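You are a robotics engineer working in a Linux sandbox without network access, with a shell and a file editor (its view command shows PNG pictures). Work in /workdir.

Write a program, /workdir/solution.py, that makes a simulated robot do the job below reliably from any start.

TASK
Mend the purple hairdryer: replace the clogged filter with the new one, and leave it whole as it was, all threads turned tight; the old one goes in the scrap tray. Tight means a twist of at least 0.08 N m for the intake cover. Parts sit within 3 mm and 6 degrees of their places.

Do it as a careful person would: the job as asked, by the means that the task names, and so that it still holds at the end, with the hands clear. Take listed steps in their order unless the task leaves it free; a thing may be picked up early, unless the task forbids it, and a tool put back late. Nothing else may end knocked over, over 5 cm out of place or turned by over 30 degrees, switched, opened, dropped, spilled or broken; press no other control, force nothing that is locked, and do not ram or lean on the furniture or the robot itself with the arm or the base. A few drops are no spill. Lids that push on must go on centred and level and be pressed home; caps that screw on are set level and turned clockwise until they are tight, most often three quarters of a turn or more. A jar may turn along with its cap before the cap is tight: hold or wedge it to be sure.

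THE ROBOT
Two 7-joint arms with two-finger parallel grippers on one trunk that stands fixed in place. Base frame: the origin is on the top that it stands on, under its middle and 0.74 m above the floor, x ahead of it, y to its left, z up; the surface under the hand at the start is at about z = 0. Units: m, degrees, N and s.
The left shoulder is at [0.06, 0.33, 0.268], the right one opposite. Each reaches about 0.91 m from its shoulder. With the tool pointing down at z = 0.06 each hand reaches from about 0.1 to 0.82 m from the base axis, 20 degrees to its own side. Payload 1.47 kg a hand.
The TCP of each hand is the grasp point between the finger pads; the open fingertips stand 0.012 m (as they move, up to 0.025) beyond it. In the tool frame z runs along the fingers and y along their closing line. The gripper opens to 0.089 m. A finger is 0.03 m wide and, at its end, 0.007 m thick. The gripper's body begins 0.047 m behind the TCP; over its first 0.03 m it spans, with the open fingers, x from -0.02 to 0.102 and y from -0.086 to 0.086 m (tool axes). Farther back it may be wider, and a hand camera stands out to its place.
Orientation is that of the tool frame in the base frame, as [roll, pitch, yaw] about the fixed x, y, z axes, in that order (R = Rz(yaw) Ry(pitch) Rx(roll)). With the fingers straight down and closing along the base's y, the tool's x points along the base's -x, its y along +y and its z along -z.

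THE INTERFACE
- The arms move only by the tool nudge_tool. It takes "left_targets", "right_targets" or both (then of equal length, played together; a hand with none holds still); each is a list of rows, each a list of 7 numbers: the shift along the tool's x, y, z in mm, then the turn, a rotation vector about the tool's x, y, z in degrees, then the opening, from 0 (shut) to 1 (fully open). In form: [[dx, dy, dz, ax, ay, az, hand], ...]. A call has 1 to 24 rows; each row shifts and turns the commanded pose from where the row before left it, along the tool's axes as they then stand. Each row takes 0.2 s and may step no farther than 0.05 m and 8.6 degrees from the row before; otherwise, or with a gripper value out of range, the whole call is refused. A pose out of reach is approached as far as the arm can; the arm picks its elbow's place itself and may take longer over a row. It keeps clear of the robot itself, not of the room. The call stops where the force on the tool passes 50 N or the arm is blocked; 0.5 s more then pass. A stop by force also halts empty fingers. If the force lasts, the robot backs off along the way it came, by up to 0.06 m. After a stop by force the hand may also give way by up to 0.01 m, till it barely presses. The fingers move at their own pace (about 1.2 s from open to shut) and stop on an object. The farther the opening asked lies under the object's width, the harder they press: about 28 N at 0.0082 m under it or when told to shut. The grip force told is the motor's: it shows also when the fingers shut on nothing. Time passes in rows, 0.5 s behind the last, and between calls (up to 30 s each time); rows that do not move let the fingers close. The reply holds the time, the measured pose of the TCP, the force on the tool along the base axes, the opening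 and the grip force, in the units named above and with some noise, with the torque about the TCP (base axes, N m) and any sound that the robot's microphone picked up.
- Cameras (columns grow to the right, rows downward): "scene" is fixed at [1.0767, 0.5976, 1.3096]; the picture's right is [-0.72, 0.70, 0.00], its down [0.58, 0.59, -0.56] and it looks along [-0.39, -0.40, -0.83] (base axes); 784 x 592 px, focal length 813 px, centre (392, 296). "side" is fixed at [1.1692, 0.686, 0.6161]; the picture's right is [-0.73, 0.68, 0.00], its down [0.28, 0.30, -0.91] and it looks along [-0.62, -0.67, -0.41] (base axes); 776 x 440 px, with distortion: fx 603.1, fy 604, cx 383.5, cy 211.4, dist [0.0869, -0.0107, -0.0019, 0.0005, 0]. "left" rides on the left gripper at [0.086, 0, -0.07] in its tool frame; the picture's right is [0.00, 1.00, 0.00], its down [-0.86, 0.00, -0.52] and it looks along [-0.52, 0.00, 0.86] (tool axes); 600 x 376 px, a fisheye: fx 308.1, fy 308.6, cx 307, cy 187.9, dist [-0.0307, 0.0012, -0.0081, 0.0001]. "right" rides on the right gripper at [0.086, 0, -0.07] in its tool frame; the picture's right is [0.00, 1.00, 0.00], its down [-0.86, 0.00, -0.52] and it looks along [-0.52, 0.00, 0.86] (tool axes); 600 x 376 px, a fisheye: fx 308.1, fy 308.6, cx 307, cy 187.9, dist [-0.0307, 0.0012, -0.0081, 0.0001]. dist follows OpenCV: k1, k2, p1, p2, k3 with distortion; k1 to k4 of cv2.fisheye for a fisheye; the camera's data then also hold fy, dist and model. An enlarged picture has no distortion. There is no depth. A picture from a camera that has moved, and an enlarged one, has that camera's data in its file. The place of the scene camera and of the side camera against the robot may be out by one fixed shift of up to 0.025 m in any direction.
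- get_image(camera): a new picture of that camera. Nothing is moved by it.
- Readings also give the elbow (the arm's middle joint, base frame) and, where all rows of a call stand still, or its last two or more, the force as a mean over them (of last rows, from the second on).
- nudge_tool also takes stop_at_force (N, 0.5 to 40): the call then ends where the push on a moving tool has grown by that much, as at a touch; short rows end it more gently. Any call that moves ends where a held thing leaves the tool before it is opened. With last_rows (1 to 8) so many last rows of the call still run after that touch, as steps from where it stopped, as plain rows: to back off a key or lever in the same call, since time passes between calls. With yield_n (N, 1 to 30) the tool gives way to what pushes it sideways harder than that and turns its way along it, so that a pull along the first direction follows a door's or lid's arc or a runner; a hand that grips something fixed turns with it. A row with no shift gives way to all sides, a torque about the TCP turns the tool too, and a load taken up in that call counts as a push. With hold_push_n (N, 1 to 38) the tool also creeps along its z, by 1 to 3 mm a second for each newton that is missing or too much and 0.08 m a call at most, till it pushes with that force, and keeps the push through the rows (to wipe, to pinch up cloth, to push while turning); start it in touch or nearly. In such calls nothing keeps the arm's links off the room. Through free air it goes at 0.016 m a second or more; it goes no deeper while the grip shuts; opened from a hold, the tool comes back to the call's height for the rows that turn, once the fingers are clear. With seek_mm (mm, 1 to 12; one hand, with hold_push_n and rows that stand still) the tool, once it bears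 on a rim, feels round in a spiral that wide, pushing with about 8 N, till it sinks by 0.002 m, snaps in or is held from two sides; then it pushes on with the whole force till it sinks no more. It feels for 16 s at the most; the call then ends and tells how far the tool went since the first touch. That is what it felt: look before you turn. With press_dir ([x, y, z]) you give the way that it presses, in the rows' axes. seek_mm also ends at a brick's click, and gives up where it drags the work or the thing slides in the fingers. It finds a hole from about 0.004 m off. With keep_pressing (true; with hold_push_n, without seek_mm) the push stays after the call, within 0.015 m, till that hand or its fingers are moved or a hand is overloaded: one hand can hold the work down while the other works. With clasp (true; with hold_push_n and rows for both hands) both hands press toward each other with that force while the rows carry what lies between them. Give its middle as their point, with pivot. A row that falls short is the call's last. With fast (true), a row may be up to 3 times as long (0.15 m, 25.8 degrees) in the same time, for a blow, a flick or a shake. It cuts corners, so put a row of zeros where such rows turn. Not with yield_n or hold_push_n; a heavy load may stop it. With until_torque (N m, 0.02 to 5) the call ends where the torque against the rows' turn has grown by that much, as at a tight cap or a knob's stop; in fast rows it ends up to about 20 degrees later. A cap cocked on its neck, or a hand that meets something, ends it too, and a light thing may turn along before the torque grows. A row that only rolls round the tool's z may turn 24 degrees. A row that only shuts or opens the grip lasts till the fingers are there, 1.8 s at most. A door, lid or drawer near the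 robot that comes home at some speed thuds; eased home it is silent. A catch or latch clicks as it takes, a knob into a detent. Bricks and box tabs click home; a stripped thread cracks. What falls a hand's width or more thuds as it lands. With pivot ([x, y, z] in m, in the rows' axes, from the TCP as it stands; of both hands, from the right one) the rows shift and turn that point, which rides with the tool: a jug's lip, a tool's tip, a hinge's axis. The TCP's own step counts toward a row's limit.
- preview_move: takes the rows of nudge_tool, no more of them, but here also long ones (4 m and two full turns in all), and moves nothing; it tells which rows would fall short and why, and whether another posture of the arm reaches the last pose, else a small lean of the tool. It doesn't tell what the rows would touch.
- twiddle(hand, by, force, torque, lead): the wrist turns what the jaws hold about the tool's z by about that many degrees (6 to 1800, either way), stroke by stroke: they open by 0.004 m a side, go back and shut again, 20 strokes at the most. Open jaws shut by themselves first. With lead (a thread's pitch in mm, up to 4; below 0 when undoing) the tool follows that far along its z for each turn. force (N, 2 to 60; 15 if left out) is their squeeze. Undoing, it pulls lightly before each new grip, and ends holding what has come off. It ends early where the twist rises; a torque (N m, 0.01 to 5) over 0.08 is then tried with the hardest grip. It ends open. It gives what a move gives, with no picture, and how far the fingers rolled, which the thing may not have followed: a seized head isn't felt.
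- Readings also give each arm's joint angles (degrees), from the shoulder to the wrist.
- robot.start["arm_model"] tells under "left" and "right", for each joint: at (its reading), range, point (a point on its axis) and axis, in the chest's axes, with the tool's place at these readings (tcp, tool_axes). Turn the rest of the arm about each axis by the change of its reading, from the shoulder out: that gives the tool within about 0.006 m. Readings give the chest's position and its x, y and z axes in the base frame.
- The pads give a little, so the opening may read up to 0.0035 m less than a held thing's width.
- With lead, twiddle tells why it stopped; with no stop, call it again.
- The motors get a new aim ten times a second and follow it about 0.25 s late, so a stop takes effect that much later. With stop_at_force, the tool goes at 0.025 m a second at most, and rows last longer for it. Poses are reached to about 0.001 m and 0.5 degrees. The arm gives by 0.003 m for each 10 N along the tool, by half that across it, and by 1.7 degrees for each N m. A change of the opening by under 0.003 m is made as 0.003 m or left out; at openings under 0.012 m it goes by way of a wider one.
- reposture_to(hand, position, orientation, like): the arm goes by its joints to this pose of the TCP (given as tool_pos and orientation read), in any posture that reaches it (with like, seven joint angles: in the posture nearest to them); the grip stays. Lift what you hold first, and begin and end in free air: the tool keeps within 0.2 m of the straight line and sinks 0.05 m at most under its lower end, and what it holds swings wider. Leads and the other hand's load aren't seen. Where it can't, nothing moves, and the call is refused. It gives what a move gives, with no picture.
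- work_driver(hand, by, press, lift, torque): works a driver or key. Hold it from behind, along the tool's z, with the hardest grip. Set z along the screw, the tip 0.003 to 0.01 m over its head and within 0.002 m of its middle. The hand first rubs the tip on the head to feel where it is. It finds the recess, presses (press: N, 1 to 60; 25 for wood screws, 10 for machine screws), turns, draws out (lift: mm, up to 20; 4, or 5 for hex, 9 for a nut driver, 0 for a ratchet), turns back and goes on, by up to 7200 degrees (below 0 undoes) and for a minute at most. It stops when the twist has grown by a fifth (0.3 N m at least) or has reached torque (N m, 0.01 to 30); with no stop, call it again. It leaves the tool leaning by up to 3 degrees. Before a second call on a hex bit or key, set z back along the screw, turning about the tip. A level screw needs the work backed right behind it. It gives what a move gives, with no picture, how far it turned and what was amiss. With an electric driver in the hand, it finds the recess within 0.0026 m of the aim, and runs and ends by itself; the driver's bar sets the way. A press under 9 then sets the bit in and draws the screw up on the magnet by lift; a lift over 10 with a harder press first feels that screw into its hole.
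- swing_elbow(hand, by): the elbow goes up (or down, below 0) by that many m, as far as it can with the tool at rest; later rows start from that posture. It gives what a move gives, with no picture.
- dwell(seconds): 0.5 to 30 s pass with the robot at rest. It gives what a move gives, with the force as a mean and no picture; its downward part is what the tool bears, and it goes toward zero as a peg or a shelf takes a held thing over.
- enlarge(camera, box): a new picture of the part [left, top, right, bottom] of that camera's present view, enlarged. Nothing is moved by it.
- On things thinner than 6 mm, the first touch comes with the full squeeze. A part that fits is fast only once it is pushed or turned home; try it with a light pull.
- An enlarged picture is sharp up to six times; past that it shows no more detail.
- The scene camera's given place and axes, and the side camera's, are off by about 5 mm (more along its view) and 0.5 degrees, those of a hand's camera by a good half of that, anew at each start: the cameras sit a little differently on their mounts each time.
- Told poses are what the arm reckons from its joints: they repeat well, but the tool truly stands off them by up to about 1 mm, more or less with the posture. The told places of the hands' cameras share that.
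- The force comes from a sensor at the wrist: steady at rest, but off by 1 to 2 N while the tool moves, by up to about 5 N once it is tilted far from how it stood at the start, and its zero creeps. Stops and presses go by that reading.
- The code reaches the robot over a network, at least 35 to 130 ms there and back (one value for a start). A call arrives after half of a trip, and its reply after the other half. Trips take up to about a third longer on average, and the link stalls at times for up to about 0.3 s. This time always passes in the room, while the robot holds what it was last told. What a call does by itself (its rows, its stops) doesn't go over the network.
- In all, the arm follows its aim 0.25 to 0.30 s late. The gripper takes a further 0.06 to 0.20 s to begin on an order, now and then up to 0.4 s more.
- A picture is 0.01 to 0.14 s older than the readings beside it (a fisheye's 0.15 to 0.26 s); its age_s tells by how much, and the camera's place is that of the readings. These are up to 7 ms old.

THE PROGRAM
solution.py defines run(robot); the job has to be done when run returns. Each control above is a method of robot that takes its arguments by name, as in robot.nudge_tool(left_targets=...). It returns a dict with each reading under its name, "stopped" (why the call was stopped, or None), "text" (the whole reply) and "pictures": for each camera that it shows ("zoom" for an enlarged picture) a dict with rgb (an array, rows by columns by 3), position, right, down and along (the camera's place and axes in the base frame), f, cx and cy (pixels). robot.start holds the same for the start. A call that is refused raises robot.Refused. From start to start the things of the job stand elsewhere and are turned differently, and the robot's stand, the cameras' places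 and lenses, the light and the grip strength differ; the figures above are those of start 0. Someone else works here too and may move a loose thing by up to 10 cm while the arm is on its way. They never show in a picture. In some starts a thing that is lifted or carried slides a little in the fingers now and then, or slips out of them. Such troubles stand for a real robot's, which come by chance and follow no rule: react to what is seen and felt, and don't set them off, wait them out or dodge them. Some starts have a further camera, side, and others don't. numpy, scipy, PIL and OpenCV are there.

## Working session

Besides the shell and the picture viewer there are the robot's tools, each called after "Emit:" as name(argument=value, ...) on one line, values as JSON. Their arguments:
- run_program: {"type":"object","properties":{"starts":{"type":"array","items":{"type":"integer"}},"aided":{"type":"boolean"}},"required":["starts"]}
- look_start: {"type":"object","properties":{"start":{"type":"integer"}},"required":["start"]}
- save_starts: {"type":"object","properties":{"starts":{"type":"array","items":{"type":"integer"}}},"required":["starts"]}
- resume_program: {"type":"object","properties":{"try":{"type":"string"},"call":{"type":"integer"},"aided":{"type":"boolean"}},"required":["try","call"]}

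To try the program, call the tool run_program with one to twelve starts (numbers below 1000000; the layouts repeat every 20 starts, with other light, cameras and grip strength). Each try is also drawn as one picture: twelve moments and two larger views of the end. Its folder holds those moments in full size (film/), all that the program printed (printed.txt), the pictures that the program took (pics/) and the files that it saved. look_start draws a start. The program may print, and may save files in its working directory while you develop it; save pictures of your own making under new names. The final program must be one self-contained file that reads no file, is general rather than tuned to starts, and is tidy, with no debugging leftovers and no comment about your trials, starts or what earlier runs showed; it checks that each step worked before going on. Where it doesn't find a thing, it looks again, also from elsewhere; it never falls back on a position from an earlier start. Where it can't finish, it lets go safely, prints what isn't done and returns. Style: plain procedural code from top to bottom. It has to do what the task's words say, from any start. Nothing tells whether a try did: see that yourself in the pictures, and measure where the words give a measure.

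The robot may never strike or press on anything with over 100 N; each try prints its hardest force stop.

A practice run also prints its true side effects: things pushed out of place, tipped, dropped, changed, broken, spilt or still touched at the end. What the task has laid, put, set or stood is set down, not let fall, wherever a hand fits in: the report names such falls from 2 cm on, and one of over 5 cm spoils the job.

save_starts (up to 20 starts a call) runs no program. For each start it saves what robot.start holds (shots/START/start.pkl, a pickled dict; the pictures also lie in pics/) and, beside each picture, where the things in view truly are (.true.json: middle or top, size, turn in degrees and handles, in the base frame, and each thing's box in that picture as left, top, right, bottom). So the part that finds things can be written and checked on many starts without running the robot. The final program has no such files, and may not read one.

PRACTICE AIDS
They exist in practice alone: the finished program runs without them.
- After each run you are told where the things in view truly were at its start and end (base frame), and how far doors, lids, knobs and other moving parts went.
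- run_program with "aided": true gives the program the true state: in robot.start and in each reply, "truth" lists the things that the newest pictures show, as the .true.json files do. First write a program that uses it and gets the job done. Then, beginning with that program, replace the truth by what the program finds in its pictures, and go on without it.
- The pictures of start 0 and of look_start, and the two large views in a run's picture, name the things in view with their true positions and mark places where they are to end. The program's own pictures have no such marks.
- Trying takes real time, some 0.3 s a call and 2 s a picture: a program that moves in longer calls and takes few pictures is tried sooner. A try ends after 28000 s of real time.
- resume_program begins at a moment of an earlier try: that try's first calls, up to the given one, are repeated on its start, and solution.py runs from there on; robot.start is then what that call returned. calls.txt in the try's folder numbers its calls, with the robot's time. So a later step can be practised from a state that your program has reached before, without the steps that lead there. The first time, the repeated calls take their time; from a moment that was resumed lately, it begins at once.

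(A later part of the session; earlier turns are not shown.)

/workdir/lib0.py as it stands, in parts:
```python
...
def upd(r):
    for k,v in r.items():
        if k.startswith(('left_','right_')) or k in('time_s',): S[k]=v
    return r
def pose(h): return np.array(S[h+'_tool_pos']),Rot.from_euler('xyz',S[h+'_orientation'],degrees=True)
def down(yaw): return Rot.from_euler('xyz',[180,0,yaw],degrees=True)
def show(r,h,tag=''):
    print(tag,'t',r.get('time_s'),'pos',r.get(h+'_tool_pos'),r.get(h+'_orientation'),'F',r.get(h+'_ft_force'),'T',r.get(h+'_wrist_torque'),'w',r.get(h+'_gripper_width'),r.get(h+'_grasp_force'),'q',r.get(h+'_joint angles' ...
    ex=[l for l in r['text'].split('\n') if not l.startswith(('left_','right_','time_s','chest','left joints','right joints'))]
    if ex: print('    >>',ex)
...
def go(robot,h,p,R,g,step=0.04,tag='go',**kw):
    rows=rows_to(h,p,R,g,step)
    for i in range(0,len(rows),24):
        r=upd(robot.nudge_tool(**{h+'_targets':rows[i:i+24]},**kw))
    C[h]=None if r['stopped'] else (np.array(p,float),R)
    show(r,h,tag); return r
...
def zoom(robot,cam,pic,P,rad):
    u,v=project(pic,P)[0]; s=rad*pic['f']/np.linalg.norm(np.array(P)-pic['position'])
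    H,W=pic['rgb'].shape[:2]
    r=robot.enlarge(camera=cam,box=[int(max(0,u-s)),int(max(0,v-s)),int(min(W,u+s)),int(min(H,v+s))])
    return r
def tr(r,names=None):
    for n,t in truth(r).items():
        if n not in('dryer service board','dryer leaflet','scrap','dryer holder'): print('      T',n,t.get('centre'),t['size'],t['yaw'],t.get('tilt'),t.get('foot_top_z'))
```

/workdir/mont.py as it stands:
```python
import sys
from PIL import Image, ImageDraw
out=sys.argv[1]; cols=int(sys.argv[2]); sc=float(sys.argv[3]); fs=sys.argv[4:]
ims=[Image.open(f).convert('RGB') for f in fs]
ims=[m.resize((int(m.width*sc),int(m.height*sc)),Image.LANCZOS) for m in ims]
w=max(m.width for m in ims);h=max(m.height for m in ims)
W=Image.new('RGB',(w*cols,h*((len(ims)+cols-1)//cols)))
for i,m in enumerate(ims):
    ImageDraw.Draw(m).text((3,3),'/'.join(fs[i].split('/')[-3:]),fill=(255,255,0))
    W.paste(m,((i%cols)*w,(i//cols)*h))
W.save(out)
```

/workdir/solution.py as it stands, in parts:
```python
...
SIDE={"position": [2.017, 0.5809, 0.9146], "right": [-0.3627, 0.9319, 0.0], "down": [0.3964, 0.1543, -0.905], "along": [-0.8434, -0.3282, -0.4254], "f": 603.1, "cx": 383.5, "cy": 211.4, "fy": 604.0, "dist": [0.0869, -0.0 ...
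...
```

View /workdir/runs/005_start5/film.png

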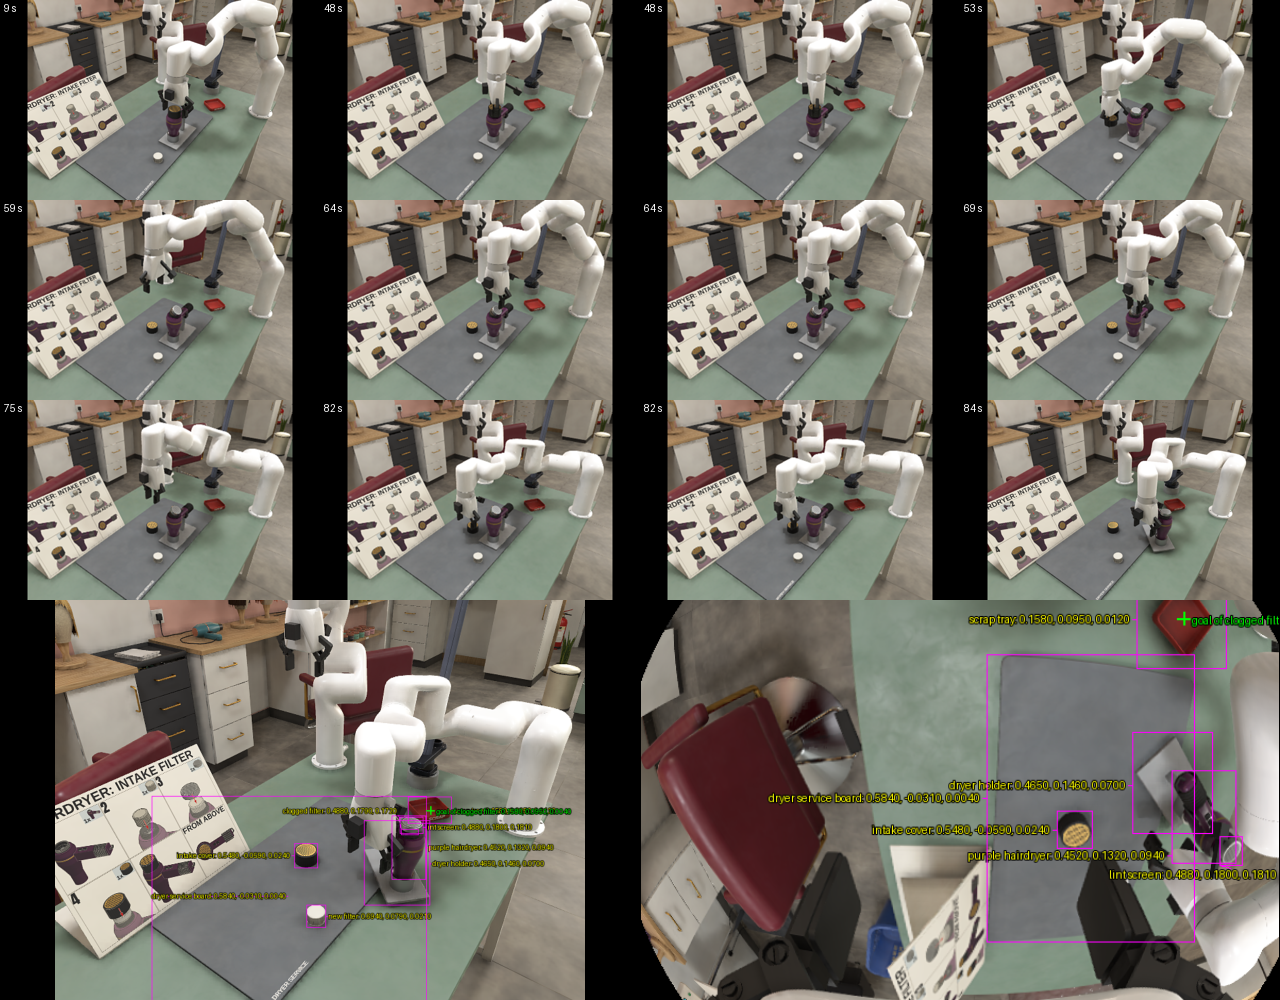

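```bash
cd /workdir; cat > body.py <<'E'
def run(robot):
    upd(robot.start); h='left'
    def prev(h,way):
        p0,R0=pose(h); rows=[]; y0=180.
        for p,y in way:
            d=np.array(p)-p0
            rows.append([*map(float,R0.inv().apply(d)*1000),0,0,0,1]); 
            if y!=y0: rows.append([0,0,0,0,0,float(-(y-y0)),1])
            p0=np.array(p); R0=down(y); y0=y
        r=robot.preview_move(**{h+'_targets':rows})
        print(h,way[-1],{k:v for k,v in r.items() if k not in('text','truth','pictures')}); 
    r=go(robot,'right',[0.3,-0.35,0.40],down(180),1)
    for t in [(0.158,0.167),(0.172,0.156),(0.153,0.134),(0.141,0.121),(0.155,-0.004),(0.064,0.14),(0.087,0.168)]:
        prev('left',[((0.33,0.2,0.3),270),((*t,0.3),270),((*t,0.043),270)])
    r=go(robot,'left',[0.3,0.45,0.40],down(250),1)
    for t in [(0.158,0.167),(0.155,-0.004),(0.064,0.14),(0.087,0.168),(0.087,0.121),(0.076,0.161),(0.099,0.122)]:
        prev('right',[((0.33,-0.2,0.3),60),((0.3,0.1,0.3),60),((*t,0.3),60),((*t,0.043),60)])
    for p,y in (([0.553,0.064,0.3],270),([0.553,0.064,0.24],270),([0.554,0.064,0.24],270),([0.554,0.0645,0.24],270),([0.554,0.0645,0.24],0),([0.45,0.2,0.24],0),([0.45,0.2,0.14],0)):
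        go(robot,h,p,down(y),1,tag=str(p))
        show(robot.dwell(seconds=0.5),h,'   dwell'); show(robot.dwell(seconds=2),h,'   dwell')
E
(cat lib0.py; cat body.py) > solution.py
```

```text
(no output)
```

Emit:
run_program(starts=[5], aided=true)

```text
start 5: the program ran to its end; ended at 46 s after 37 calls; force stops 0; side effects: none; picture: runs/006_start5/film.png
truly, at the start (base frame, m): new filter middle [0.694, 0.079, 0.021], turned 180.0 degrees; intake cover middle [0.553, 0.064, 0.173], turned 180.0 degrees; scrap top [0.158, 0.095, 0.004], turned 144.0 degrees; purple hairdryer middle [0.492, 0.064, 0.093], turned 180.0 degrees; dryer holder middle [0.509, 0.064, 0.07], turned 180.0 degrees; scrap tray middle [0.158, 0.095, 0.012], turned 144.0 degrees
truly, at the end (base frame, m): new filter middle [0.694, 0.079, 0.021], turned 180.0 degrees; intake cover middle [0.553, 0.064, 0.173], turned 180.0 degrees; scrap top [0.158, 0.095, 0.004], turned 144.0 degrees; purple hairdryer middle [0.492, 0.064, 0.093], turned 180.0 degrees; dryer holder middle [0.509, 0.064, 0.07], turned 180.0 degrees; dryer service board middle [0.584, -0.031, 0.004], turned 180.0 degrees; scrap tray middle [0.158, 0.095, 0.012], turned 144.0 degrees
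.9, 7.8, 70.2, -67.1] stop None
   dwell t 21.5 pos [0.5543, 0.0644, 0.2406] [179.9, -0.1, -90.2] F [0.0, 0.0, 0.1] T [0.0, 0.0, 0.01] w 0.0888 0.0 q [47.9, 18.5, -23.3, 92.9, 7.8, 70.2, -67.1] stop None
   dwell t 24.1 pos [0.5543, 0.0644, 0.2406] [179.9, -0.1, -90.2] F [0.1, -0.1, 0.2] T [0.01, 0.01, 0.01] w 0.0888 0.1 q [47.9, 18.5, -23.3, 92.9, 7.8, 70.2, -67.1] stop None
[0.554, 0.0645, 0.24] t 24.9 pos [0.5543, 0.0644, 0.2406] [179.9, -0.1, -90.2] F [0.0, 0.0, 0.2] T [0.0, 0.01, 0.01] w 0.0888 0.1 q [47.9, 18.5, -23.3, 92.9, 7.8, 70.2, -67.1] stop None
   dwell t 25.9 pos [0.5543, 0.0644, 0.2406] [179.9, -0.1, -90.2] F [0.1, 0.0, 0.1] T [0.0, 0.02, 0.01] w 0.0888 0.1 q [47.9, 18.5, -23.3, 92.9, 7.8, 70.2, -67.1] stop None
   dwell t 28.5 pos [0.5543, 0.0644, 0.2406] [179.9, -0.1, -90.2] F [-0.1, -0.1, 0.2] T [0.03, 0.0, 0.01] w 0.0888 0.2 q [47.9, 18.5, -23.3, 92.9, 7.8, 70.2, -67.1] stop None
[0.554, 0.0645, 0.24] t 31.5 pos [0.5539, 0.0644, 0.2408] [179.9, 0.1, 0.1] F [0.0, 0.0, -0.1] T [0.01, 0.0, -0.01] w 0.0888 0.1 q [57.7, 20.3, -35.2, 92.7, 12.3, 71.0, 20.2] stop None
   dwell t 32.6 pos [0.5539, 0.0643, 0.2412] [179.9, 0.1, -0.1] F [-0.2, 0.0, 0.0] T [0.0, -0.03, -0.01] w 0.0888 0.0 q [57.7, 20.2, -35.2, 92.7, 12.3, 71.0, 20.0] stop None
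   dwell t 35.2 pos [0.5539, 0.0643, 0.2411] [179.9, 0.1, -0.1] F [0.0, -0.1, 0.0] T [0.01, 0.01, 0.0] w 0.0888 0.0 q [57.7, 20.2, -35.2, 92.7, 12.3, 71.0, 20.0] stop None
[0.45, 0.2, 0.24] t 37.6 pos [0.4499, 0.1997, 0.2408] [179.9, 0.1, -0.1] F [0.0, -0.1, 0.0] T [0.02, 0.0, 0.0] w 0.0888 0.0 q [57.4, -14.5, -36.0, 127.0, -9.2, 65.2, 26.1] stop None
   dwell t 38.7 pos [0.4499, 0.1997, 0.2408] [179.9, 0.1, -0.1] F [-0.1, 0.0, 0.0] T [0.0, 0.0, -0.01] w 0.0888 0.0 q [57.4, -14.5, -36.0, 127.0, -9.2, 65.1, 26.1] stop None
   dwell t 41.3 pos [0.4499, 0.1997, 0.2408] [179.9, 0.1, -0.1] F [-0.1, -0.1, 0.0] T [0.02, -0.01, 0.0] w 0.0888 0.0 q [57.4, -14.5, -36.0, 127.0, -9.2, 65.1, 26.1] stop None
[0.45, 0.2, 0.14] t 42.5 pos [0.4508, 0.2, 0.1409] [179.9, 0.2, 0.0] F [0.3, -0.2, 0.0] T [0.03, 0.05, 0.01] w 0.0888 0.1 q [56.6, -4.9, -38.0, 136.7, -3.9, 47.4, 21.3] stop None
   dwell t 43.5 pos [0.4506, 0.1996, 0.1412] [179.9, 0.1, -0.1] F [0.1, 0.0, 0.1] T [-0.01, 0.01, 0.0] w 0.0888 0.1 q [56.6, -5.1, -37.9, 136.8, -4.1, 47.3, 21.4] stop None
   dwell t 46.1 pos [0.4507, 0.1996, 0.1411] [179.9, 0.1, -0.1] F [0.0, 0.1, 0.2] T [-0.02, 0.0, 0.0] w 0.0888 0.1 q [56.6, -5.1, -37.9, 136.8, -4.1, 47.3, 21.4] stop None
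```

```bash
cd /workdir; cut -c1-700 runs/006_start5/printed.txt | sed 's/ F \[.*//'
```

```text
go t 3.0 pos [0.3009, -0.3491, 0.4008] [-179.9, -0.1, -180.0]
left ((0.158, 0.167, 0.043), 270) {'stopped': None, 'every row is in reach': ''}
left ((0.172, 0.156, 0.043), 270) {'stopped': None, 'every row is in reach': ''}
left ((0.153, 0.134, 0.043), 270) {'stopped': None, 'every row is in reach': ''}
left ((0.141, 0.121, 0.043), 270) {'stopped': None, 'every row is in reach': ''}
left ((0.155, -0.004, 0.043), 270) {'stopped': None, 'every row is in reach': ''}
left ((0.064, 0.14, 0.043), 270) {'stopped': None, 'every row is in reach': ''}
left ((0.087, 0.168, 0.043), 270) {'stopped': None, 'left hand would fall short': 'row 4 (row 4: joint 2, 4 at its end (1 is at the shoulder); short by 0.017 m and 0.0 degrees; another posture of the arm reaches the last pose)'}
go t 6.0 pos [0.2996, 0.4507, 0.4007] [-179.9, -0.3, -110.2]
right ((0.158, 0.167, 0.043), 60) {'stopped': None, 'every row is in reach': ''}
right ((0.155, -0.004, 0.043), 60) {'stopped': None, 'every row is in reach': ''}
right ((0.064, 0.14, 0.043), 60) {'stopped': None, 'every row is in reach': ''}
right ((0.087, 0.168, 0.043), 60) {'stopped': None, 'right hand would fall short': 'row 5 (row 5: the arm would meet the other arm; short by 0.198 m and 0.0 degrees; another posture of the arm reaches the last pose)'}
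right ((0.087, 0.121, 0.043), 60) {'stopped': None, 'every row is in reach': ''}
right ((0.076, 0.161, 0.043), 60) {'stopped': None, 'right hand would fall short': 'row 5 (row 5: the arm would meet the other arm; short by 0.183 m and 0.0 degrees; another posture of the arm reaches the last pose)'}
right ((0.099, 0.122, 0.043), 60) {'stopped': None, 'every row is in reach': ''}
[0.553, 0.064, 0.3] t 10.3 pos [0.5524, 0.0647, 0.3017] [-180.0, -0.2, -90.1]
   dwell t 11.4 pos [0.5523, 0.0647, 0.3014] [179.9, -0.1, -90.2]
   dwell t 14.0 pos [0.5523, 0.0647, 0.3015] [179.9, -0.1, -90.2]
[0.553, 0.064, 0.24] t 15.1 pos [0.5528, 0.0649, 0.241] [179.9, -0.1, -90.2]
   dwell t 16.2 pos [0.5528, 0.0649, 0.2415] [180.0, -0.1, -90.2]
   dwell t 18.8 pos [0.5528, 0.0649, 0.2414] [179.9, -0.1, -90.2]
[0.554, 0.064, 0.24] t 20.4 pos [0.5543, 0.0644, 0.2406] [179.9, -0.1, -90.2]
   dwell t 21.5 pos [0.5543, 0.0644, 0.2406] [179.9, -0.1, -90.2]
   dwell t 24.1 pos [0.5543, 0.0644, 0.2406] [179.9, -0.1, -90.2]
[0.554, 0.0645, 0.24] t 24.9 pos [0.5543, 0.0644, 0.2406] [179.9, -0.1, -90.2]
   dwell t 25.9 pos [0.5543, 0.0644, 0.2406] [179.9, -0.1, -90.2]
   dwell t 28.5 pos [0.5543, 0.0644, 0.2406] [179.9, -0.1, -90.2]
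[0.554, 0.0645, 0.24] t 31.5 pos [0.5539, 0.0644, 0.2408] [179.9, 0.1, 0.1]
   dwell t 32.6 pos [0.5539, 0.0643, 0.2412] [179.9, 0.1, -0.1]
   dwell t 35.2 pos [0.5539, 0.0643, 0.2411] [179.9, 0.1, -0.1]
[0.45, 0.2, 0.24] t 37.6 pos [0.4499, 0.1997, 0.2408] [179.9, 0.1, -0.1]
   dwell t 38.7 pos [0.4499, 0.1997, 0.2408] [179.9, 0.1, -0.1]
   dwell t 41.3 pos [0.4499, 0.1997, 0.2408] [179.9, 0.1, -0.1]
[0.45, 0.2, 0.14] t 42.5 pos [0.4508, 0.2, 0.1409] [179.9, 0.2, 0.0]
   dwell t 43.5 pos [0.4506, 0.1996, 0.1412] [179.9, 0.1, -0.1]
   dwell t 46.1 pos [0.4507, 0.1996, 0.1411] [179.9, 0.1, -0.1]
```

```bash
cd /workdir; python3 mont.py m.png 3 0.8 runs/005_start5/pics/{035_left,036_zoom,043_zoom}.png
```

```text
(no output)
```

View /workdir/m.png

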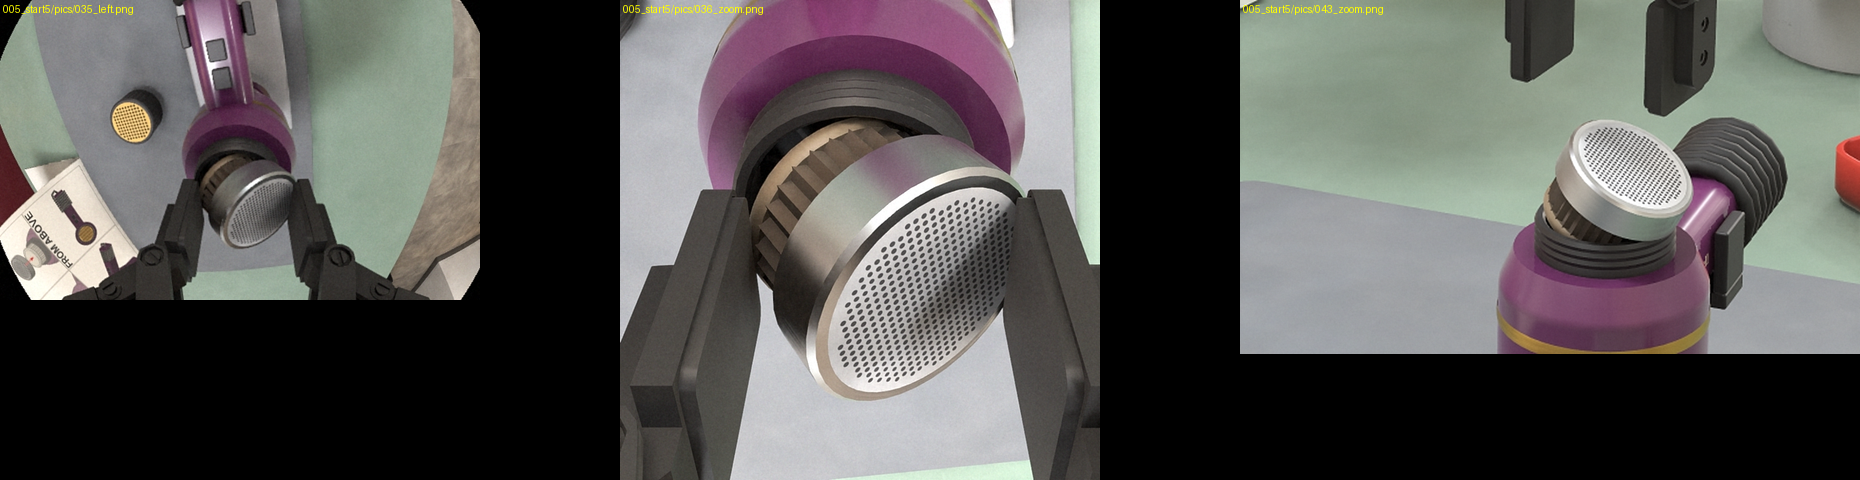

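```bash
cd /workdir; cat > lib1.py <<'E'
import numpy as np, json
from scipy.spatial.transform import Rotation as Rot
np.set_printoptions(precision=4,suppress=True,linewidth=160)
S={}; GR={'left':1,'right':1}
SH={'left':np.array([0.06,0.33]),'right':np.array([0.06,-0.33])}; SG={'left':1,'right':-1}
def upd(r):
    for k,v in r.items():
        if k.startswith(('left_','right_')) or k in('time_s',): S[k]=v
    return r
def pose(h): return np.array(S[h+'_tool_pos']),Rot.from_euler('xyz',S[h+'_orientation'],degrees=True)
def down(yaw): return Rot.from_euler('xyz',[180,0,yaw],degrees=True)
def wrap(a): return (a+180)%360-180
def az(h,p): d=np.array(p[:2])-SH[h]; return np.degrees(np.arctan2(d[1],d[0]))
def yaw_now(h):
    p,R=pose(h); m=R.as_matrix(); y=np.degrees(np.arctan2(m[1,0],m[0,0])); g=az(h,p)+SG[h]*S[h+'_joint angles'][6]
    return g+wrap(y-g)
def show(r,h,tag=''):
    print(tag,'t',r.get('time_s'),'pos',r.get(h+'_tool_pos'),r.get(h+'_orientation'),'F',r.get(h+'_ft_force'),'T',r.get(h+'_wrist_torque'),'w',r.get(h+'_gripper_width'),r.get(h+'_grasp_force'),'q',[round(q) for q in r.get(h+'_joint angles')])
    ex=[l for l in r['text'].split('\n') if not l.startswith(('left_','right_','time_s','chest','left joints','right joints'))]
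    if ex: print('    >>',ex)
def truth(r):
    t=r.get('truth')
    if isinstance(t,dict): t=t['things']
    return {x['name']:x for x in t}
def go(robot,h,p,yaw=None,step=0.04,tag='go',w=None,**kw):
    if w is not None: GR[h]=min(1,w/0.089)
    p0,R0=pose(h); y0=yaw_now(h); yaw=y0 if yaw is None else yaw
    d=np.array(p)-p0
    n=max(1,int(np.ceil(max(np.linalg.norm(d)/step,abs(yaw-y0)/8))))
    rows=[]
    for i in range(n):
        R1=down(y0+(yaw-y0)*(i+1)/n)
        rows.append([float(x) for x in [*(R0.inv().apply(d/n)*1000),*(R0.inv()*R1).as_rotvec(degrees=True),GR[h]]]); R0=R1
    for i in range(0,len(rows),24):
        r=upd(robot.nudge_tool(**{h+'_targets':rows[i:i+24]},**kw))
        if r['stopped']: break
    show(r,h,tag)
    if 'out of reach' in r['text']: raise RuntimeError('reach')
    return r
def nud(robot,h,rows,tag='nud',**kw):
    r=upd(robot.nudge_tool(**{h+'_targets':rows},**kw)); show(r,h,tag); return r
def grip(robot,h,w):
    GR[h]=min(1,w/0.089); return nud(robot,h,[[0,0,0,0,0,0,GR[h]]],'grip')
E
sed -n '/^def project/,$p' lib0.py >> lib1.py
cat > body.py <<'E'
def run(robot):
    upd(robot.start); T=truth(robot.start); h='left'; side=robot.start['pictures']['side']
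    c=np.array(T['intake cover']['centre']); nf=np.array(T['new filter']['centre'])
    def peek(P,rad=0.04):
        r=robot.get_image(camera=h); r=zoom(robot,h,r['pictures'][h],P,rad); tr(r); return truth(r)
    def sd(P): r=zoom(robot,'side',side,P,0.05); tr(r)
    go(robot,'right',[0.3,-0.3,0.40])
    go(robot,h,[c[0],c[1],0.30],-90)
    for y,z in ((-90,0.25),(0,0.25),(90,0.25),(0,0.30)):
        go(robot,h,[c[0],c[1],z],y); peek([c[0],c[1],0.189])
    go(robot,h,[c[0],c[1],0.185],0,step=0.02,w=0.075)
    r=upd(robot.twiddle(hand=h,by=-1080,lead=-2,force=15)); show(r,h,'tw'); GR[h]=0.52
    p,R=pose(h)
    go(robot,h,[p[0],p[1],0.26],step=0.01)
    peek(pose(h)[0])
    s=np.array([0.50,-0.09])
    go(robot,h,[*s,0.26],-90); go(robot,h,[*s,0.045]); go(robot,h,[*s,0.03],step=0.002,stop_at_force=3)
    grip(robot,h,0.075); go(robot,h,[*s,0.10]); peek([*s,0.041]); go(robot,h,[*s,0.26])
    go(robot,h,[c[0],c[1],0.25],0); T=peek([c[0],c[1],0.184]); c=np.array(T['lint screen']['centre'])
    go(robot,h,[c[0],c[1],0.196],w=0.058,step=0.01); sd(c)
    grip(robot,h,0.043); sd(c); peek(c)
    for z in (0.199,0.204,0.21,0.25): go(robot,h,[c[0],c[1],z],step=0.004)
    sd(c); peek(pose(h)[0]+[0,0,-0.012])
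E
cat lib1.py body.py > solution.py
```

```text
(no output)
```

Emit:
run_program(starts=[5], aided=true)

```text
start 5: the program ran to its end; ended at 101 s after 44 calls; force stops 0; side effects: dr screen is still touched; picture: runs/007_start5/film.png
truly, at the start (base frame, m): new filter middle [0.694, 0.079, 0.021], turned 180.0 degrees; intake cover middle [0.553, 0.064, 0.173], turned 180.0 degrees; scrap top [0.158, 0.095, 0.004], turned 144.0 degrees; purple hairdryer middle [0.492, 0.064, 0.093], turned 180.0 degrees; dryer holder middle [0.509, 0.064, 0.07], turned 180.0 degrees; scrap tray middle [0.158, 0.095, 0.012], turned 144.0 degrees
truly, at the end (base frame, m): new filter middle [0.694, 0.079, 0.021], turned 180.0 degrees; lint screen middle [0.552, 0.064, 0.231], turned -179.0 degrees; intake cover middle [0.5, -0.089, 0.024], turned -90.0 degrees; clogged filter middle [0.552, 0.064, 0.169], turned -179.0 degrees; scrap top [0.158, 0.095, 0.004], turned 144.0 degrees; purple hairdryer middle [0.491, 0.064, 0.093], turned -179.0 degrees; dryer holder middle [0.509, 0.064, 0.07], turned 180.0 degrees; dryer service board middle [0.584, -0.031, 0.004], turned 180.0 degrees
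r [0.694, 0.079, 0.021] [0.039, 0.039, 0.026] 180.0 0 [0.008, 0.034]
      T lint screen [0.552, 0.064, 0.178] [0.046, 0.046, 0.012] -179.0 0 [0.172, 0.184]
      T intake cover [0.5, -0.089, 0.024] [0.057, 0.057, 0.032] -90.0 0 [0.008, 0.041]
      T clogged filter [0.553, 0.064, 0.169] [0.039, 0.039, 0.026] -179.0 0 [0.156, 0.182]
      T purple hairdryer [0.491, 0.064, 0.093] [0.196, 0.072, 0.15] -179.0 0 [0.017, 0.168]
      T scrap tray [0.158, 0.095, 0.012] [0.1, 0.09, 0.024] 144.0 0 [0.0, 0.024]
      T new filter [0.694, 0.079, 0.021] [0.039, 0.039, 0.026] 180.0 0 [0.008, 0.034]
      T lint screen [0.552, 0.064, 0.178] [0.046, 0.046, 0.012] -179.0 0 [0.172, 0.184]
      T intake cover [0.5, -0.089, 0.024] [0.057, 0.057, 0.032] -90.0 0 [0.008, 0.041]
      T clogged filter [0.553, 0.064, 0.169] [0.039, 0.039, 0.026] -179.0 0 [0.156, 0.182]
      T purple hairdryer [0.491, 0.064, 0.093] [0.196, 0.072, 0.15] -179.0 0 [0.017, 0.168]
      T scrap tray [0.158, 0.095, 0.012] [0.1, 0.09, 0.024] 144.0 0 [0.0, 0.024]
go t 96.1 pos [0.5519, 0.0638, 0.199] [179.9, -0.1, 0.0] F [-0.1, 0.2, 0.0] T [-0.03, -0.01, -0.01] w 0.046 18.2 q [44, 19, -18, 98, 6, 64, 24]
go t 97.1 pos [0.5523, 0.0637, 0.2031] [-179.7, 0.2, 0.0] F [-0.1, 0.1, -0.1] T [-0.03, -0.02, 0.0] w 0.046 18.7 q [44, 19, -18, 97, 6, 65, 24]
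go t 98.2 pos [0.5518, 0.0648, 0.2102] [179.9, -0.1, 0.0] F [-0.1, 0.1, -0.1] T [-0.03, -0.02, -0.01] w 0.046 18.7 q [44, 18, -18, 97, 6, 65, 24]
go t 100.8 pos [0.5516, 0.0632, 0.25] [179.9, -0.1, -0.1] F [0.0, 0.1, -0.1] T [-0.01, -0.01, -0.01] w 0.046 18.5 q [43, 17, -18, 92, 5, 71, 25]
      T new filter [0.694, 0.079, 0.021] [0.039, 0.039, 0.026] 180.0 0 [0.008, 0.034]
      T lint screen [0.552, 0.064, 0.231] [0.046, 0.046, 0.012] -179.0 0 [0.225, 0.238]
      T intake cover [0.5, -0.089, 0.024] [0.057, 0.057, 0.032] -90.0 0 [0.008, 0.041]
      T clogged filter [0.552, 0.064, 0.169] [0.039, 0.039, 0.026] -179.0 0 [0.156, 0.182]
      T purple hairdryer [0.491, 0.064, 0.093] [0.196, 0.072, 0.15] -179.0 0 [0.017, 0.168]
      T new filter [0.694, 0.079, 0.021] [0.039, 0.039, 0.026] 180.0 0 [0.008, 0.034]
      T lint screen [0.552, 0.064, 0.231] [0.046, 0.046, 0.012] -179.0 0 [0.225, 0.238]
      T intake cover [0.5, -0.089, 0.024] [0.057, 0.057, 0.032] -90.0 0 [0.008, 0.041]
      T clogged filter [0.552, 0.064, 0.169] [0.039, 0.039, 0.026] -179.0 0 [0.156, 0.182]
      T purple hairdryer [0.491, 0.064, 0.093] [0.196, 0.072, 0.15] -179.0 0 [0.017, 0.168]
```

```bash
cd /workdir; cut -c1-220 runs/007_start5/printed.txt | grep -v "T new filter\|T scrap" | tail -42;  python3 mont.py m.png 4 0.7 $(ls runs/007_start5/pics/*zoom.png | tail -8)
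```

```text
      T lint screen [0.552, 0.064, 0.178] [0.046, 0.046, 0.012] -179.0 0 [0.172, 0.184]
      T intake cover [0.553, 0.065, 0.248] [0.057, 0.057, 0.032] 156.0 1 [0.231, 0.264]
      T purple hairdryer [0.491, 0.064, 0.093] [0.196, 0.072, 0.15] -179.0 0 [0.017, 0.168]
go t 80.3 pos [0.4998, -0.0904, 0.2595] [-179.8, -0.1, -90.2] F [0.2, 0.1, -0.3] T [-0.02, 0.03, -0.01] w 0.0568 26.7 q [45, 27, -2, 75, 1, 77, -47]
go t 82.1 pos [0.5007, -0.0893, 0.0463] [-179.9, 0.1, -90.1] F [-0.2, 0.7, 0.4] T [-0.09, -0.04, -0.01] w 0.0568 26.8 q [44, 39, 0, 93, 0, 48, -46]
go t 84.1 pos [0.5001, -0.0898, 0.037] [180.0, 0.3, -90.0] F [-0.2, 0.4, 0.7] T [0.0, -0.02, 0.01] w 0.0568 27.7 q [45, 40, -2, 93, 1, 48, -47]
    >> ["stopped in row 7 (left hand): the force on the tool changed by as much as was asked; the commanded pose now lies on the row's line, as far along as the tool got"]
grip t 85.4 pos [0.5001, -0.0898, 0.0369] [180.0, 0.3, -90.0] F [-0.1, 0.1, 0.1] T [-0.03, -0.01, 0.0] w 0.0748 0.0 q [45, 40, -2, 93, 1, 48, -47]
go t 86.6 pos [0.5007, -0.0895, 0.0998] [179.9, -0.5, -90.0] F [0.2, -0.2, 0.1] T [0.02, 0.03, 0.0] w 0.0748 0.0 q [44, 34, -1, 92, 1, 54, -47]
      T intake cover [0.5, -0.089, 0.024] [0.057, 0.057, 0.032] -90.0 0 [0.008, 0.041]
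      T purple hairdryer [0.491, 0.064, 0.093] [0.196, 0.072, 0.15] -179.0 0 [0.017, 0.168]
go t 88.5 pos [0.4992, -0.0905, 0.2596] [180.0, 0.3, -90.0] F [0.2, 0.2, -0.1] T [-0.03, 0.03, -0.01] w 0.0748 0.0 q [44, 27, 0, 75, 0, 78, -46]
go t 91.5 pos [0.5534, 0.0638, 0.25] [179.9, 0.0, 0.0] F [-0.2, -0.2, -0.5] T [0.02, -0.04, 0.0] w 0.0748 0.1 q [44, 18, -18, 92, 6, 72, 24]
      T lint screen [0.552, 0.064, 0.178] [0.046, 0.046, 0.012] -179.0 0 [0.172, 0.184]
      T intake cover [0.5, -0.089, 0.024] [0.057, 0.057, 0.032] -90.0 0 [0.008, 0.041]
      T purple hairdryer [0.491, 0.064, 0.093] [0.196, 0.072, 0.15] -179.0 0 [0.017, 0.168]
go t 93.5 pos [0.552, 0.0643, 0.1953] [179.9, 0.0, 0.0] F [0.0, 0.0, 0.0] T [-0.01, -0.01, 0.0] w 0.058 0.0 q [44, 19, -18, 98, 6, 63, 24]
      T lint screen [0.552, 0.064, 0.178] [0.046, 0.046, 0.012] -179.0 0 [0.172, 0.184]
      T intake cover [0.5, -0.089, 0.024] [0.057, 0.057, 0.032] -90.0 0 [0.008, 0.041]
      T clogged filter [0.553, 0.064, 0.169] [0.039, 0.039, 0.026] -179.0 0 [0.156, 0.182]
      T purple hairdryer [0.491, 0.064, 0.093] [0.196, 0.072, 0.15] -179.0 0 [0.017, 0.168]
grip t 95.0 pos [0.5522, 0.0637, 0.1969] [179.9, -0.1, 0.0] F [0.0, 0.1, 0.2] T [-0.01, -0.01, 0.0] w 0.046 18.0 q [44, 19, -18, 98, 6, 63, 24]
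      T lint screen [0.552, 0.064, 0.178] [0.046, 0.046, 0.012] -179.0 0 [0.172, 0.184]
      T intake cover [0.5, -0.089, 0.024] [0.057, 0.057, 0.032] -90.0 0 [0.008, 0.041]
      T clogged filter [0.553, 0.064, 0.169] [0.039, 0.039, 0.026] -179.0 0 [0.156, 0.182]
      T purple hairdryer [0.491, 0.064, 0.093] [0.196, 0.072, 0.15] -179.0 0 [0.017, 0.168]
      T lint screen [0.552, 0.064, 0.178] [0.046, 0.046, 0.012] -179.0 0 [0.172, 0.184]
      T intake cover [0.5, -0.089, 0.024] [0.057, 0.057, 0.032] -90.0 0 [0.008, 0.041]
      T clogged filter [0.553, 0.064, 0.169] [0.039, 0.039, 0.026] -179.0 0 [0.156, 0.182]
      T purple hairdryer [0.491, 0.064, 0.093] [0.196, 0.072, 0.15] -179.0 0 [0.017, 0.168]
go t 96.1 pos [0.5519, 0.0638, 0.199] [179.9, -0.1, 0.0] F [-0.1, 0.2, 0.0] T [-0.03, -0.01, -0.01] w 0.046 18.2 q [44, 19, -18, 98, 6, 64, 24]
go t 97.1 pos [0.5523, 0.0637, 0.2031] [-179.7, 0.2, 0.0] F [-0.1, 0.1, -0.1] T [-0.03, -0.02, 0.0] w 0.046 18.7 q [44, 19, -18, 97, 6, 65, 24]
go t 98.2 pos [0.5518, 0.0648, 0.2102] [179.9, -0.1, 0.0] F [-0.1, 0.1, -0.1] T [-0.03, -0.02, -0.01] w 0.046 18.7 q [44, 18, -18, 97, 6, 65, 24]
go t 100.8 pos [0.5516, 0.0632, 0.25] [179.9, -0.1, -0.1] F [0.0, 0.1, -0.1] T [-0.01, -0.01, -0.01] w 0.046 18.5 q [43, 17, -18, 92, 5, 71, 25]
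      T lint screen [0.552, 0.064, 0.231] [0.046, 0.046, 0.012] -179.0 0 [0.225, 0.238]
      T intake cover [0.5, -0.089, 0.024] [0.057, 0.057, 0.032] -90.0 0 [0.008, 0.041]
      T clogged filter [0.552, 0.064, 0.169] [0.039, 0.039, 0.026] -179.0 0 [0.156, 0.182]
      T purple hairdryer [0.491, 0.064, 0.093] [0.196, 0.072, 0.15] -179.0 0 [0.017, 0.168]
      T lint screen [0.552, 0.064, 0.231] [0.046, 0.046, 0.012] -179.0 0 [0.225, 0.238]
      T intake cover [0.5, -0.089, 0.024] [0.057, 0.057, 0.032] -90.0 0 [0.008, 0.041]
      T clogged filter [0.552, 0.064, 0.169] [0.039, 0.039, 0.026] -179.0 0 [0.156, 0.182]
      T purple hairdryer [0.491, 0.064, 0.093] [0.196, 0.072, 0.15] -179.0 0 [0.017, 0.168]
```

View /workdir/m.png

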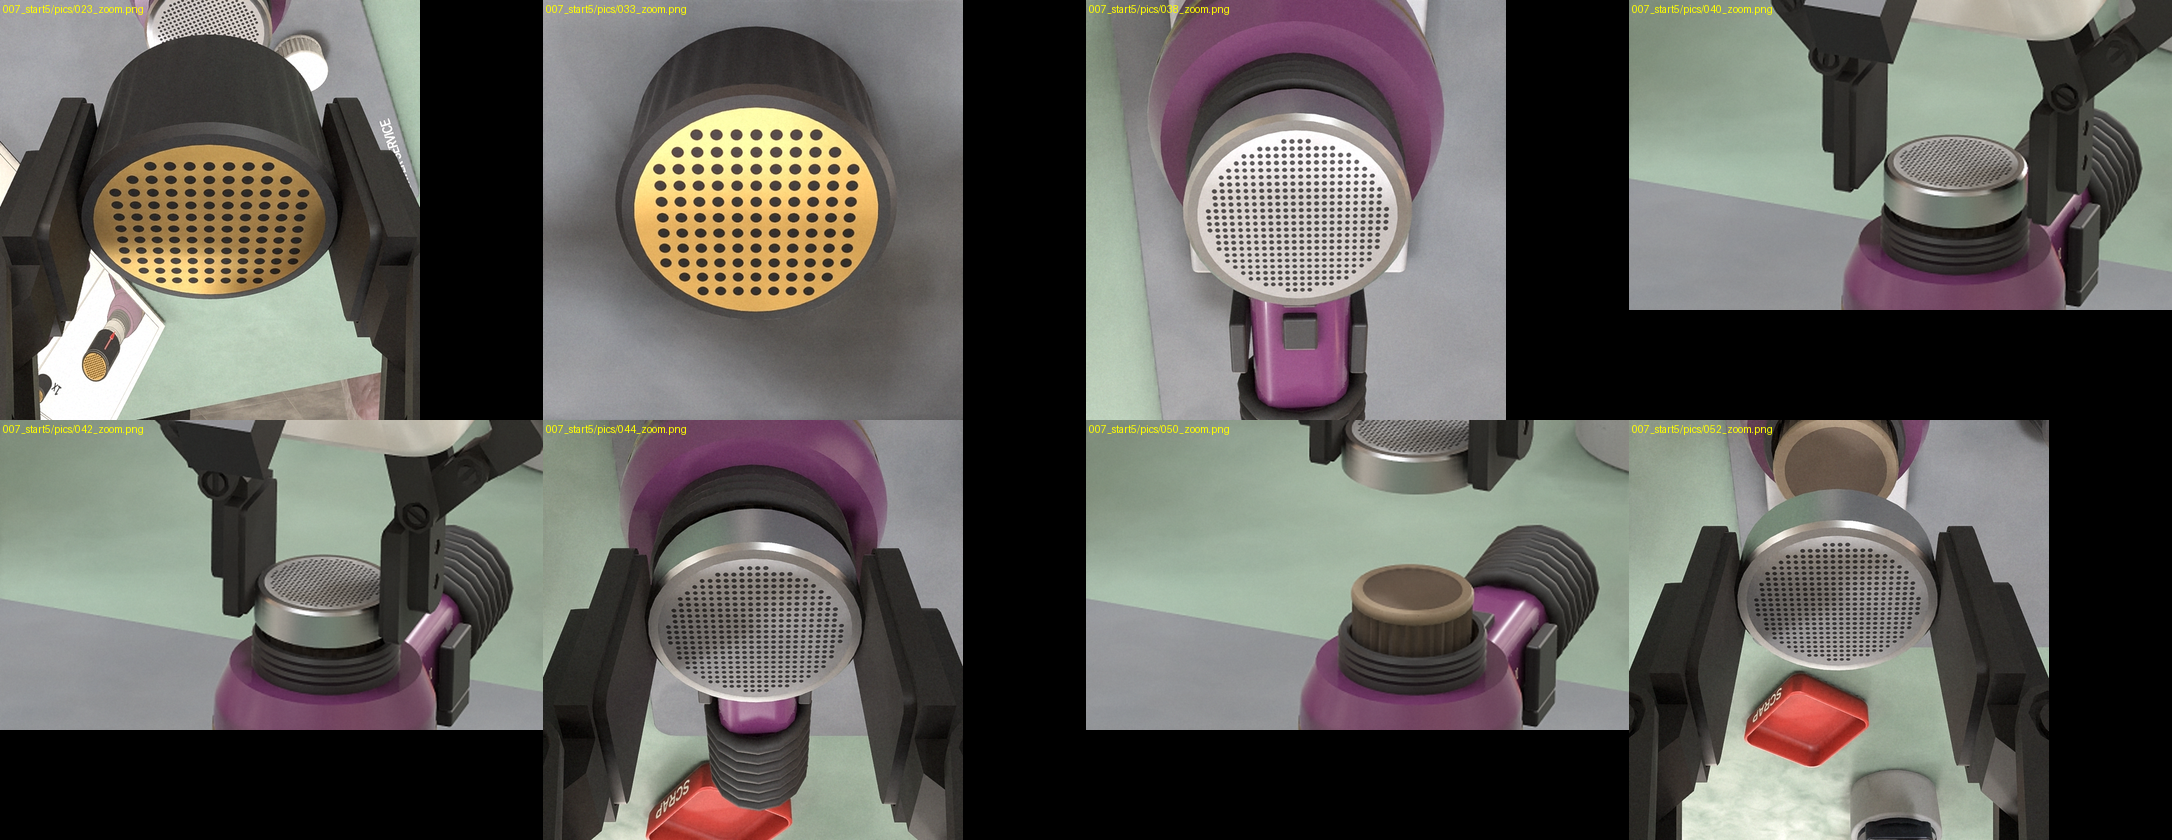

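```bash
cd /workdir; head -30 runs/007_start5/printed.txt | grep -v "  T " | cut -c1-200; cat > body.py <<'E'
def run(robot):
    upd(robot.start); h='left'
    side={k:np.array(v) for k,v in SIDE.items()}; side['rgb']=np.zeros((440,776))
    c=np.array([0.5523,0.0638,0.17]); nf=np.array([0.694,0.079,0.021]); GR[h]=0.043/0.089
    def peek(P,rad=0.04):
        r=robot.get_image(camera=h); r=zoom(robot,h,r['pictures'][h],P,rad); tr(r); return truth(r)
    def sd(P): r=zoom(robot,'side',side,P,0.05); tr(r); return truth(r)
    s=np.array([0.39,-0.09])
    go(robot,h,[*s,0.25],-90); go(robot,h,[*s,0.04]); go(robot,h,[*s,0.025],step=0.002,stop_at_force=3)
    grip(robot,h,0.058); go(robot,h,[*s,0.09]); peek([*s,0.02]); go(robot,h,[*s,0.25])
    go(robot,h,[c[0],c[1],0.25],0); T=peek([c[0],c[1],0.182]); c=np.array(T['clogged filter']['centre'])
    go(robot,h,[c[0],c[1],0.195],w=0.052,step=0.01)
    grip(robot,h,0.036); sd(c); peek(c)
    for z in (0.2,0.21,0.25): go(robot,h,[c[0],c[1],z],step=0.006)
    t=np.array([0.158,0.095])
    go(robot,h,[*t,0.25],0); peek([*t,0.02],0.08); go(robot,h,[*t,0.055]); go(robot,h,[*t,0.035],step=0.002,stop_at_force=3)
    grip(robot,h,0.05); go(robot,h,[*t,0.12]); peek([*t,0.02],0.08);go(robot,h,[*t,0.25])
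    go(robot,h,[c[0],c[1],0.25],0); peek([c[0],c[1],0.168])
    go(robot,h,[nf[0],nf[1],0.25],0); go(robot,h,[nf[0],nf[1],0.10],0); peek(nf)
    go(robot,h,[nf[0],nf[1],0.047],w=0.06,step=0.02); grip(robot,h,0.036)
    go(robot,h,[nf[0],nf[1],0.25]); go(robot,h,[c[0],c[1],0.25]); peek(pose(h)[0]+[0,0,-0.012])
    go(robot,h,[c[0],c[1],0.215]); sd(c)
    go(robot,h,[c[0],c[1],0.188],step=0.002,stop_at_force=3); sd(c)
    grip(robot,h,0.052); go(robot,h,[c[0],c[1],0.25]); peek(c)
    go(robot,h,[*s,0.25],-90); go(robot,h,[*s,0.09],w=0.06); T=peek([*s,0.02]); s=T['lint screen']['centre'][:2]
    go(robot,h,[*s,0.033],step=0.02); grip(robot,h,0.043); go(robot,h,[*s,0.25]); go(robot,h,[c[0],c[1],0.25],0)
    go(robot,h,[c[0],c[1],0.213]); sd(c)
    go(robot,h,[c[0],c[1],0.19],step=0.002,stop_at_force=3); sd(c)
    grip(robot,h,0.058); go(robot,h,[c[0],c[1],0.25]); peek(c)
    s=np.array([0.50,-0.089])
    go(robot,h,[*s,0.25],-90); go(robot,h,[*s,0.1],w=0.075)
    go(robot,h,[*s,0.037],step=0.02); grip(robot,h,0.053); go(robot,h,[*s,0.25]); go(robot,h,[c[0],c[1],0.25],0)
    go(robot,h,[c[0],c[1],0.218]); sd(c)
    go(robot,h,[c[0],c[1],0.18],step=0.002,stop_at_force=3); sd(c)
E
(cat lib1.py;  echo "SIDE=$(cat runs/003_start5/pics/000_side.json)"; cat body.py) | sed "s/if n not in(.*): print/if n not in('dryer service board','dryer leaflet','scrap','dryer holder','scrap tray'): print/" > solution.py
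```

```text
go t 2.6 pos [0.301, -0.2997, 0.3997] [-179.9, -0.1, -180.0] F [0.1, 0.0, 0.0] T [0.0, 0.01, 0.0] w 0.0888 0.1 q [33, -45, -14, 124, -10, 100, -158]
go t 5.6 pos [0.5534, 0.0642, 0.3001] [179.9, 0.0, -90.0] F [0.3, 0.1, -0.1] T [-0.02, 0.04, 0.0] w 0.0888 0.0 q [55, 19, -33, 84, 10, 80, -68]
go t 6.7 pos [0.5525, 0.0631, 0.2501] [179.9, 0.0, -90.2] F [0.1, 0.3, 0.3] T [-0.03, 0.03, -0.01] w 0.0888 0.1 q [58, 20, -35, 92, 12, 72, -70]
go t 9.8 pos [0.5528, 0.0646, 0.2495] [-180.0, -0.1, 0.2] F [0.0, 0.1, 0.0] T [-0.01, 0.0, 0.0] w 0.0888 0.0 q [67, 23, -47, 92, 17, 73, 17]
go t 13.0 pos [0.5531, 0.0642, 0.2494] [179.8, 0.0, 89.9] F [-0.2, -0.1, -0.1] T [0.01, -0.02, 0.01] w 0.0888 0.1 q [78, 30, -64, 91, 28, 76, 100]
go t 16.2 pos [0.5534, 0.0637, 0.3002] [-179.9, 0.0, -0.1] F [-0.1, -0.1, -0.3] T [0.02, -0.01, 0.0] w 0.0888 0.0 q [65, 22, -47, 84, 16, 81, 18]
go t 18.2 pos [0.5524, 0.0642, 0.1848] [-179.9, 0.0, 0.0] F [0.0, 0.1, 0.3] T [-0.02, 0.01, 0.0] w 0.0748 0.1 q [67, 26, -46, 99, 20, 64, 15]
tw t 70.6 pos [0.5525, 0.0646, 0.1951] [-179.8, -0.1, 156.3] F [0.1, -0.2, -0.4] T [0.02, 0.01, 0.0] w 0.0568 27.3 q [62, 23, -39, 98, 16, 65, 174]
    >> ['fingers rolled: -700.0', 'strokes: 5', 'stopped: it has come off its thread and is still held']
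go t 72.7 pos [0.5518, 0.0653, 0.2605] [-179.8, -0.1, 156.3] F [0.0, 0.1, -0.3] T [-0.02, 0.01, -0.01] w 0.0568 27.1 q [61, 20, -40, 90, 14, 74, 176]
go t 80.3 pos [0.4998, -0.0904, 0.2595] [-179.8, -0.1, -90.2] F [0.2, 0.1, -0.3] T [-0.02, 0.03, -0.01] w 0.0568 26.7 q [45, 27, -2, 75, 1, 77, -47]
go t 82.1 pos [0.5007, -0.0893, 0.0463] [-179.9, 0.1, -90.1] F [-0.2, 0.7, 0.4] T [-0.09, -0.04, -0.01] w 0.0568 26.8 q [44, 39, 0, 93, 0, 48, -46]
go t 84.1 pos [0.5001, -0.0898, 0.037] [180.0, 0.3, -90.0] F [-0.2, 0.4, 0.7] T [0.0, -0.02, 0.01] w 0.0568 27.7 q [45, 40, -2, 93, 1, 48, -47]
    >> ["stopped in row 7 (left hand): the force on the tool changed by as much as was asked; the commanded pose now lies on the row's line, as far along as the tool got"]
```

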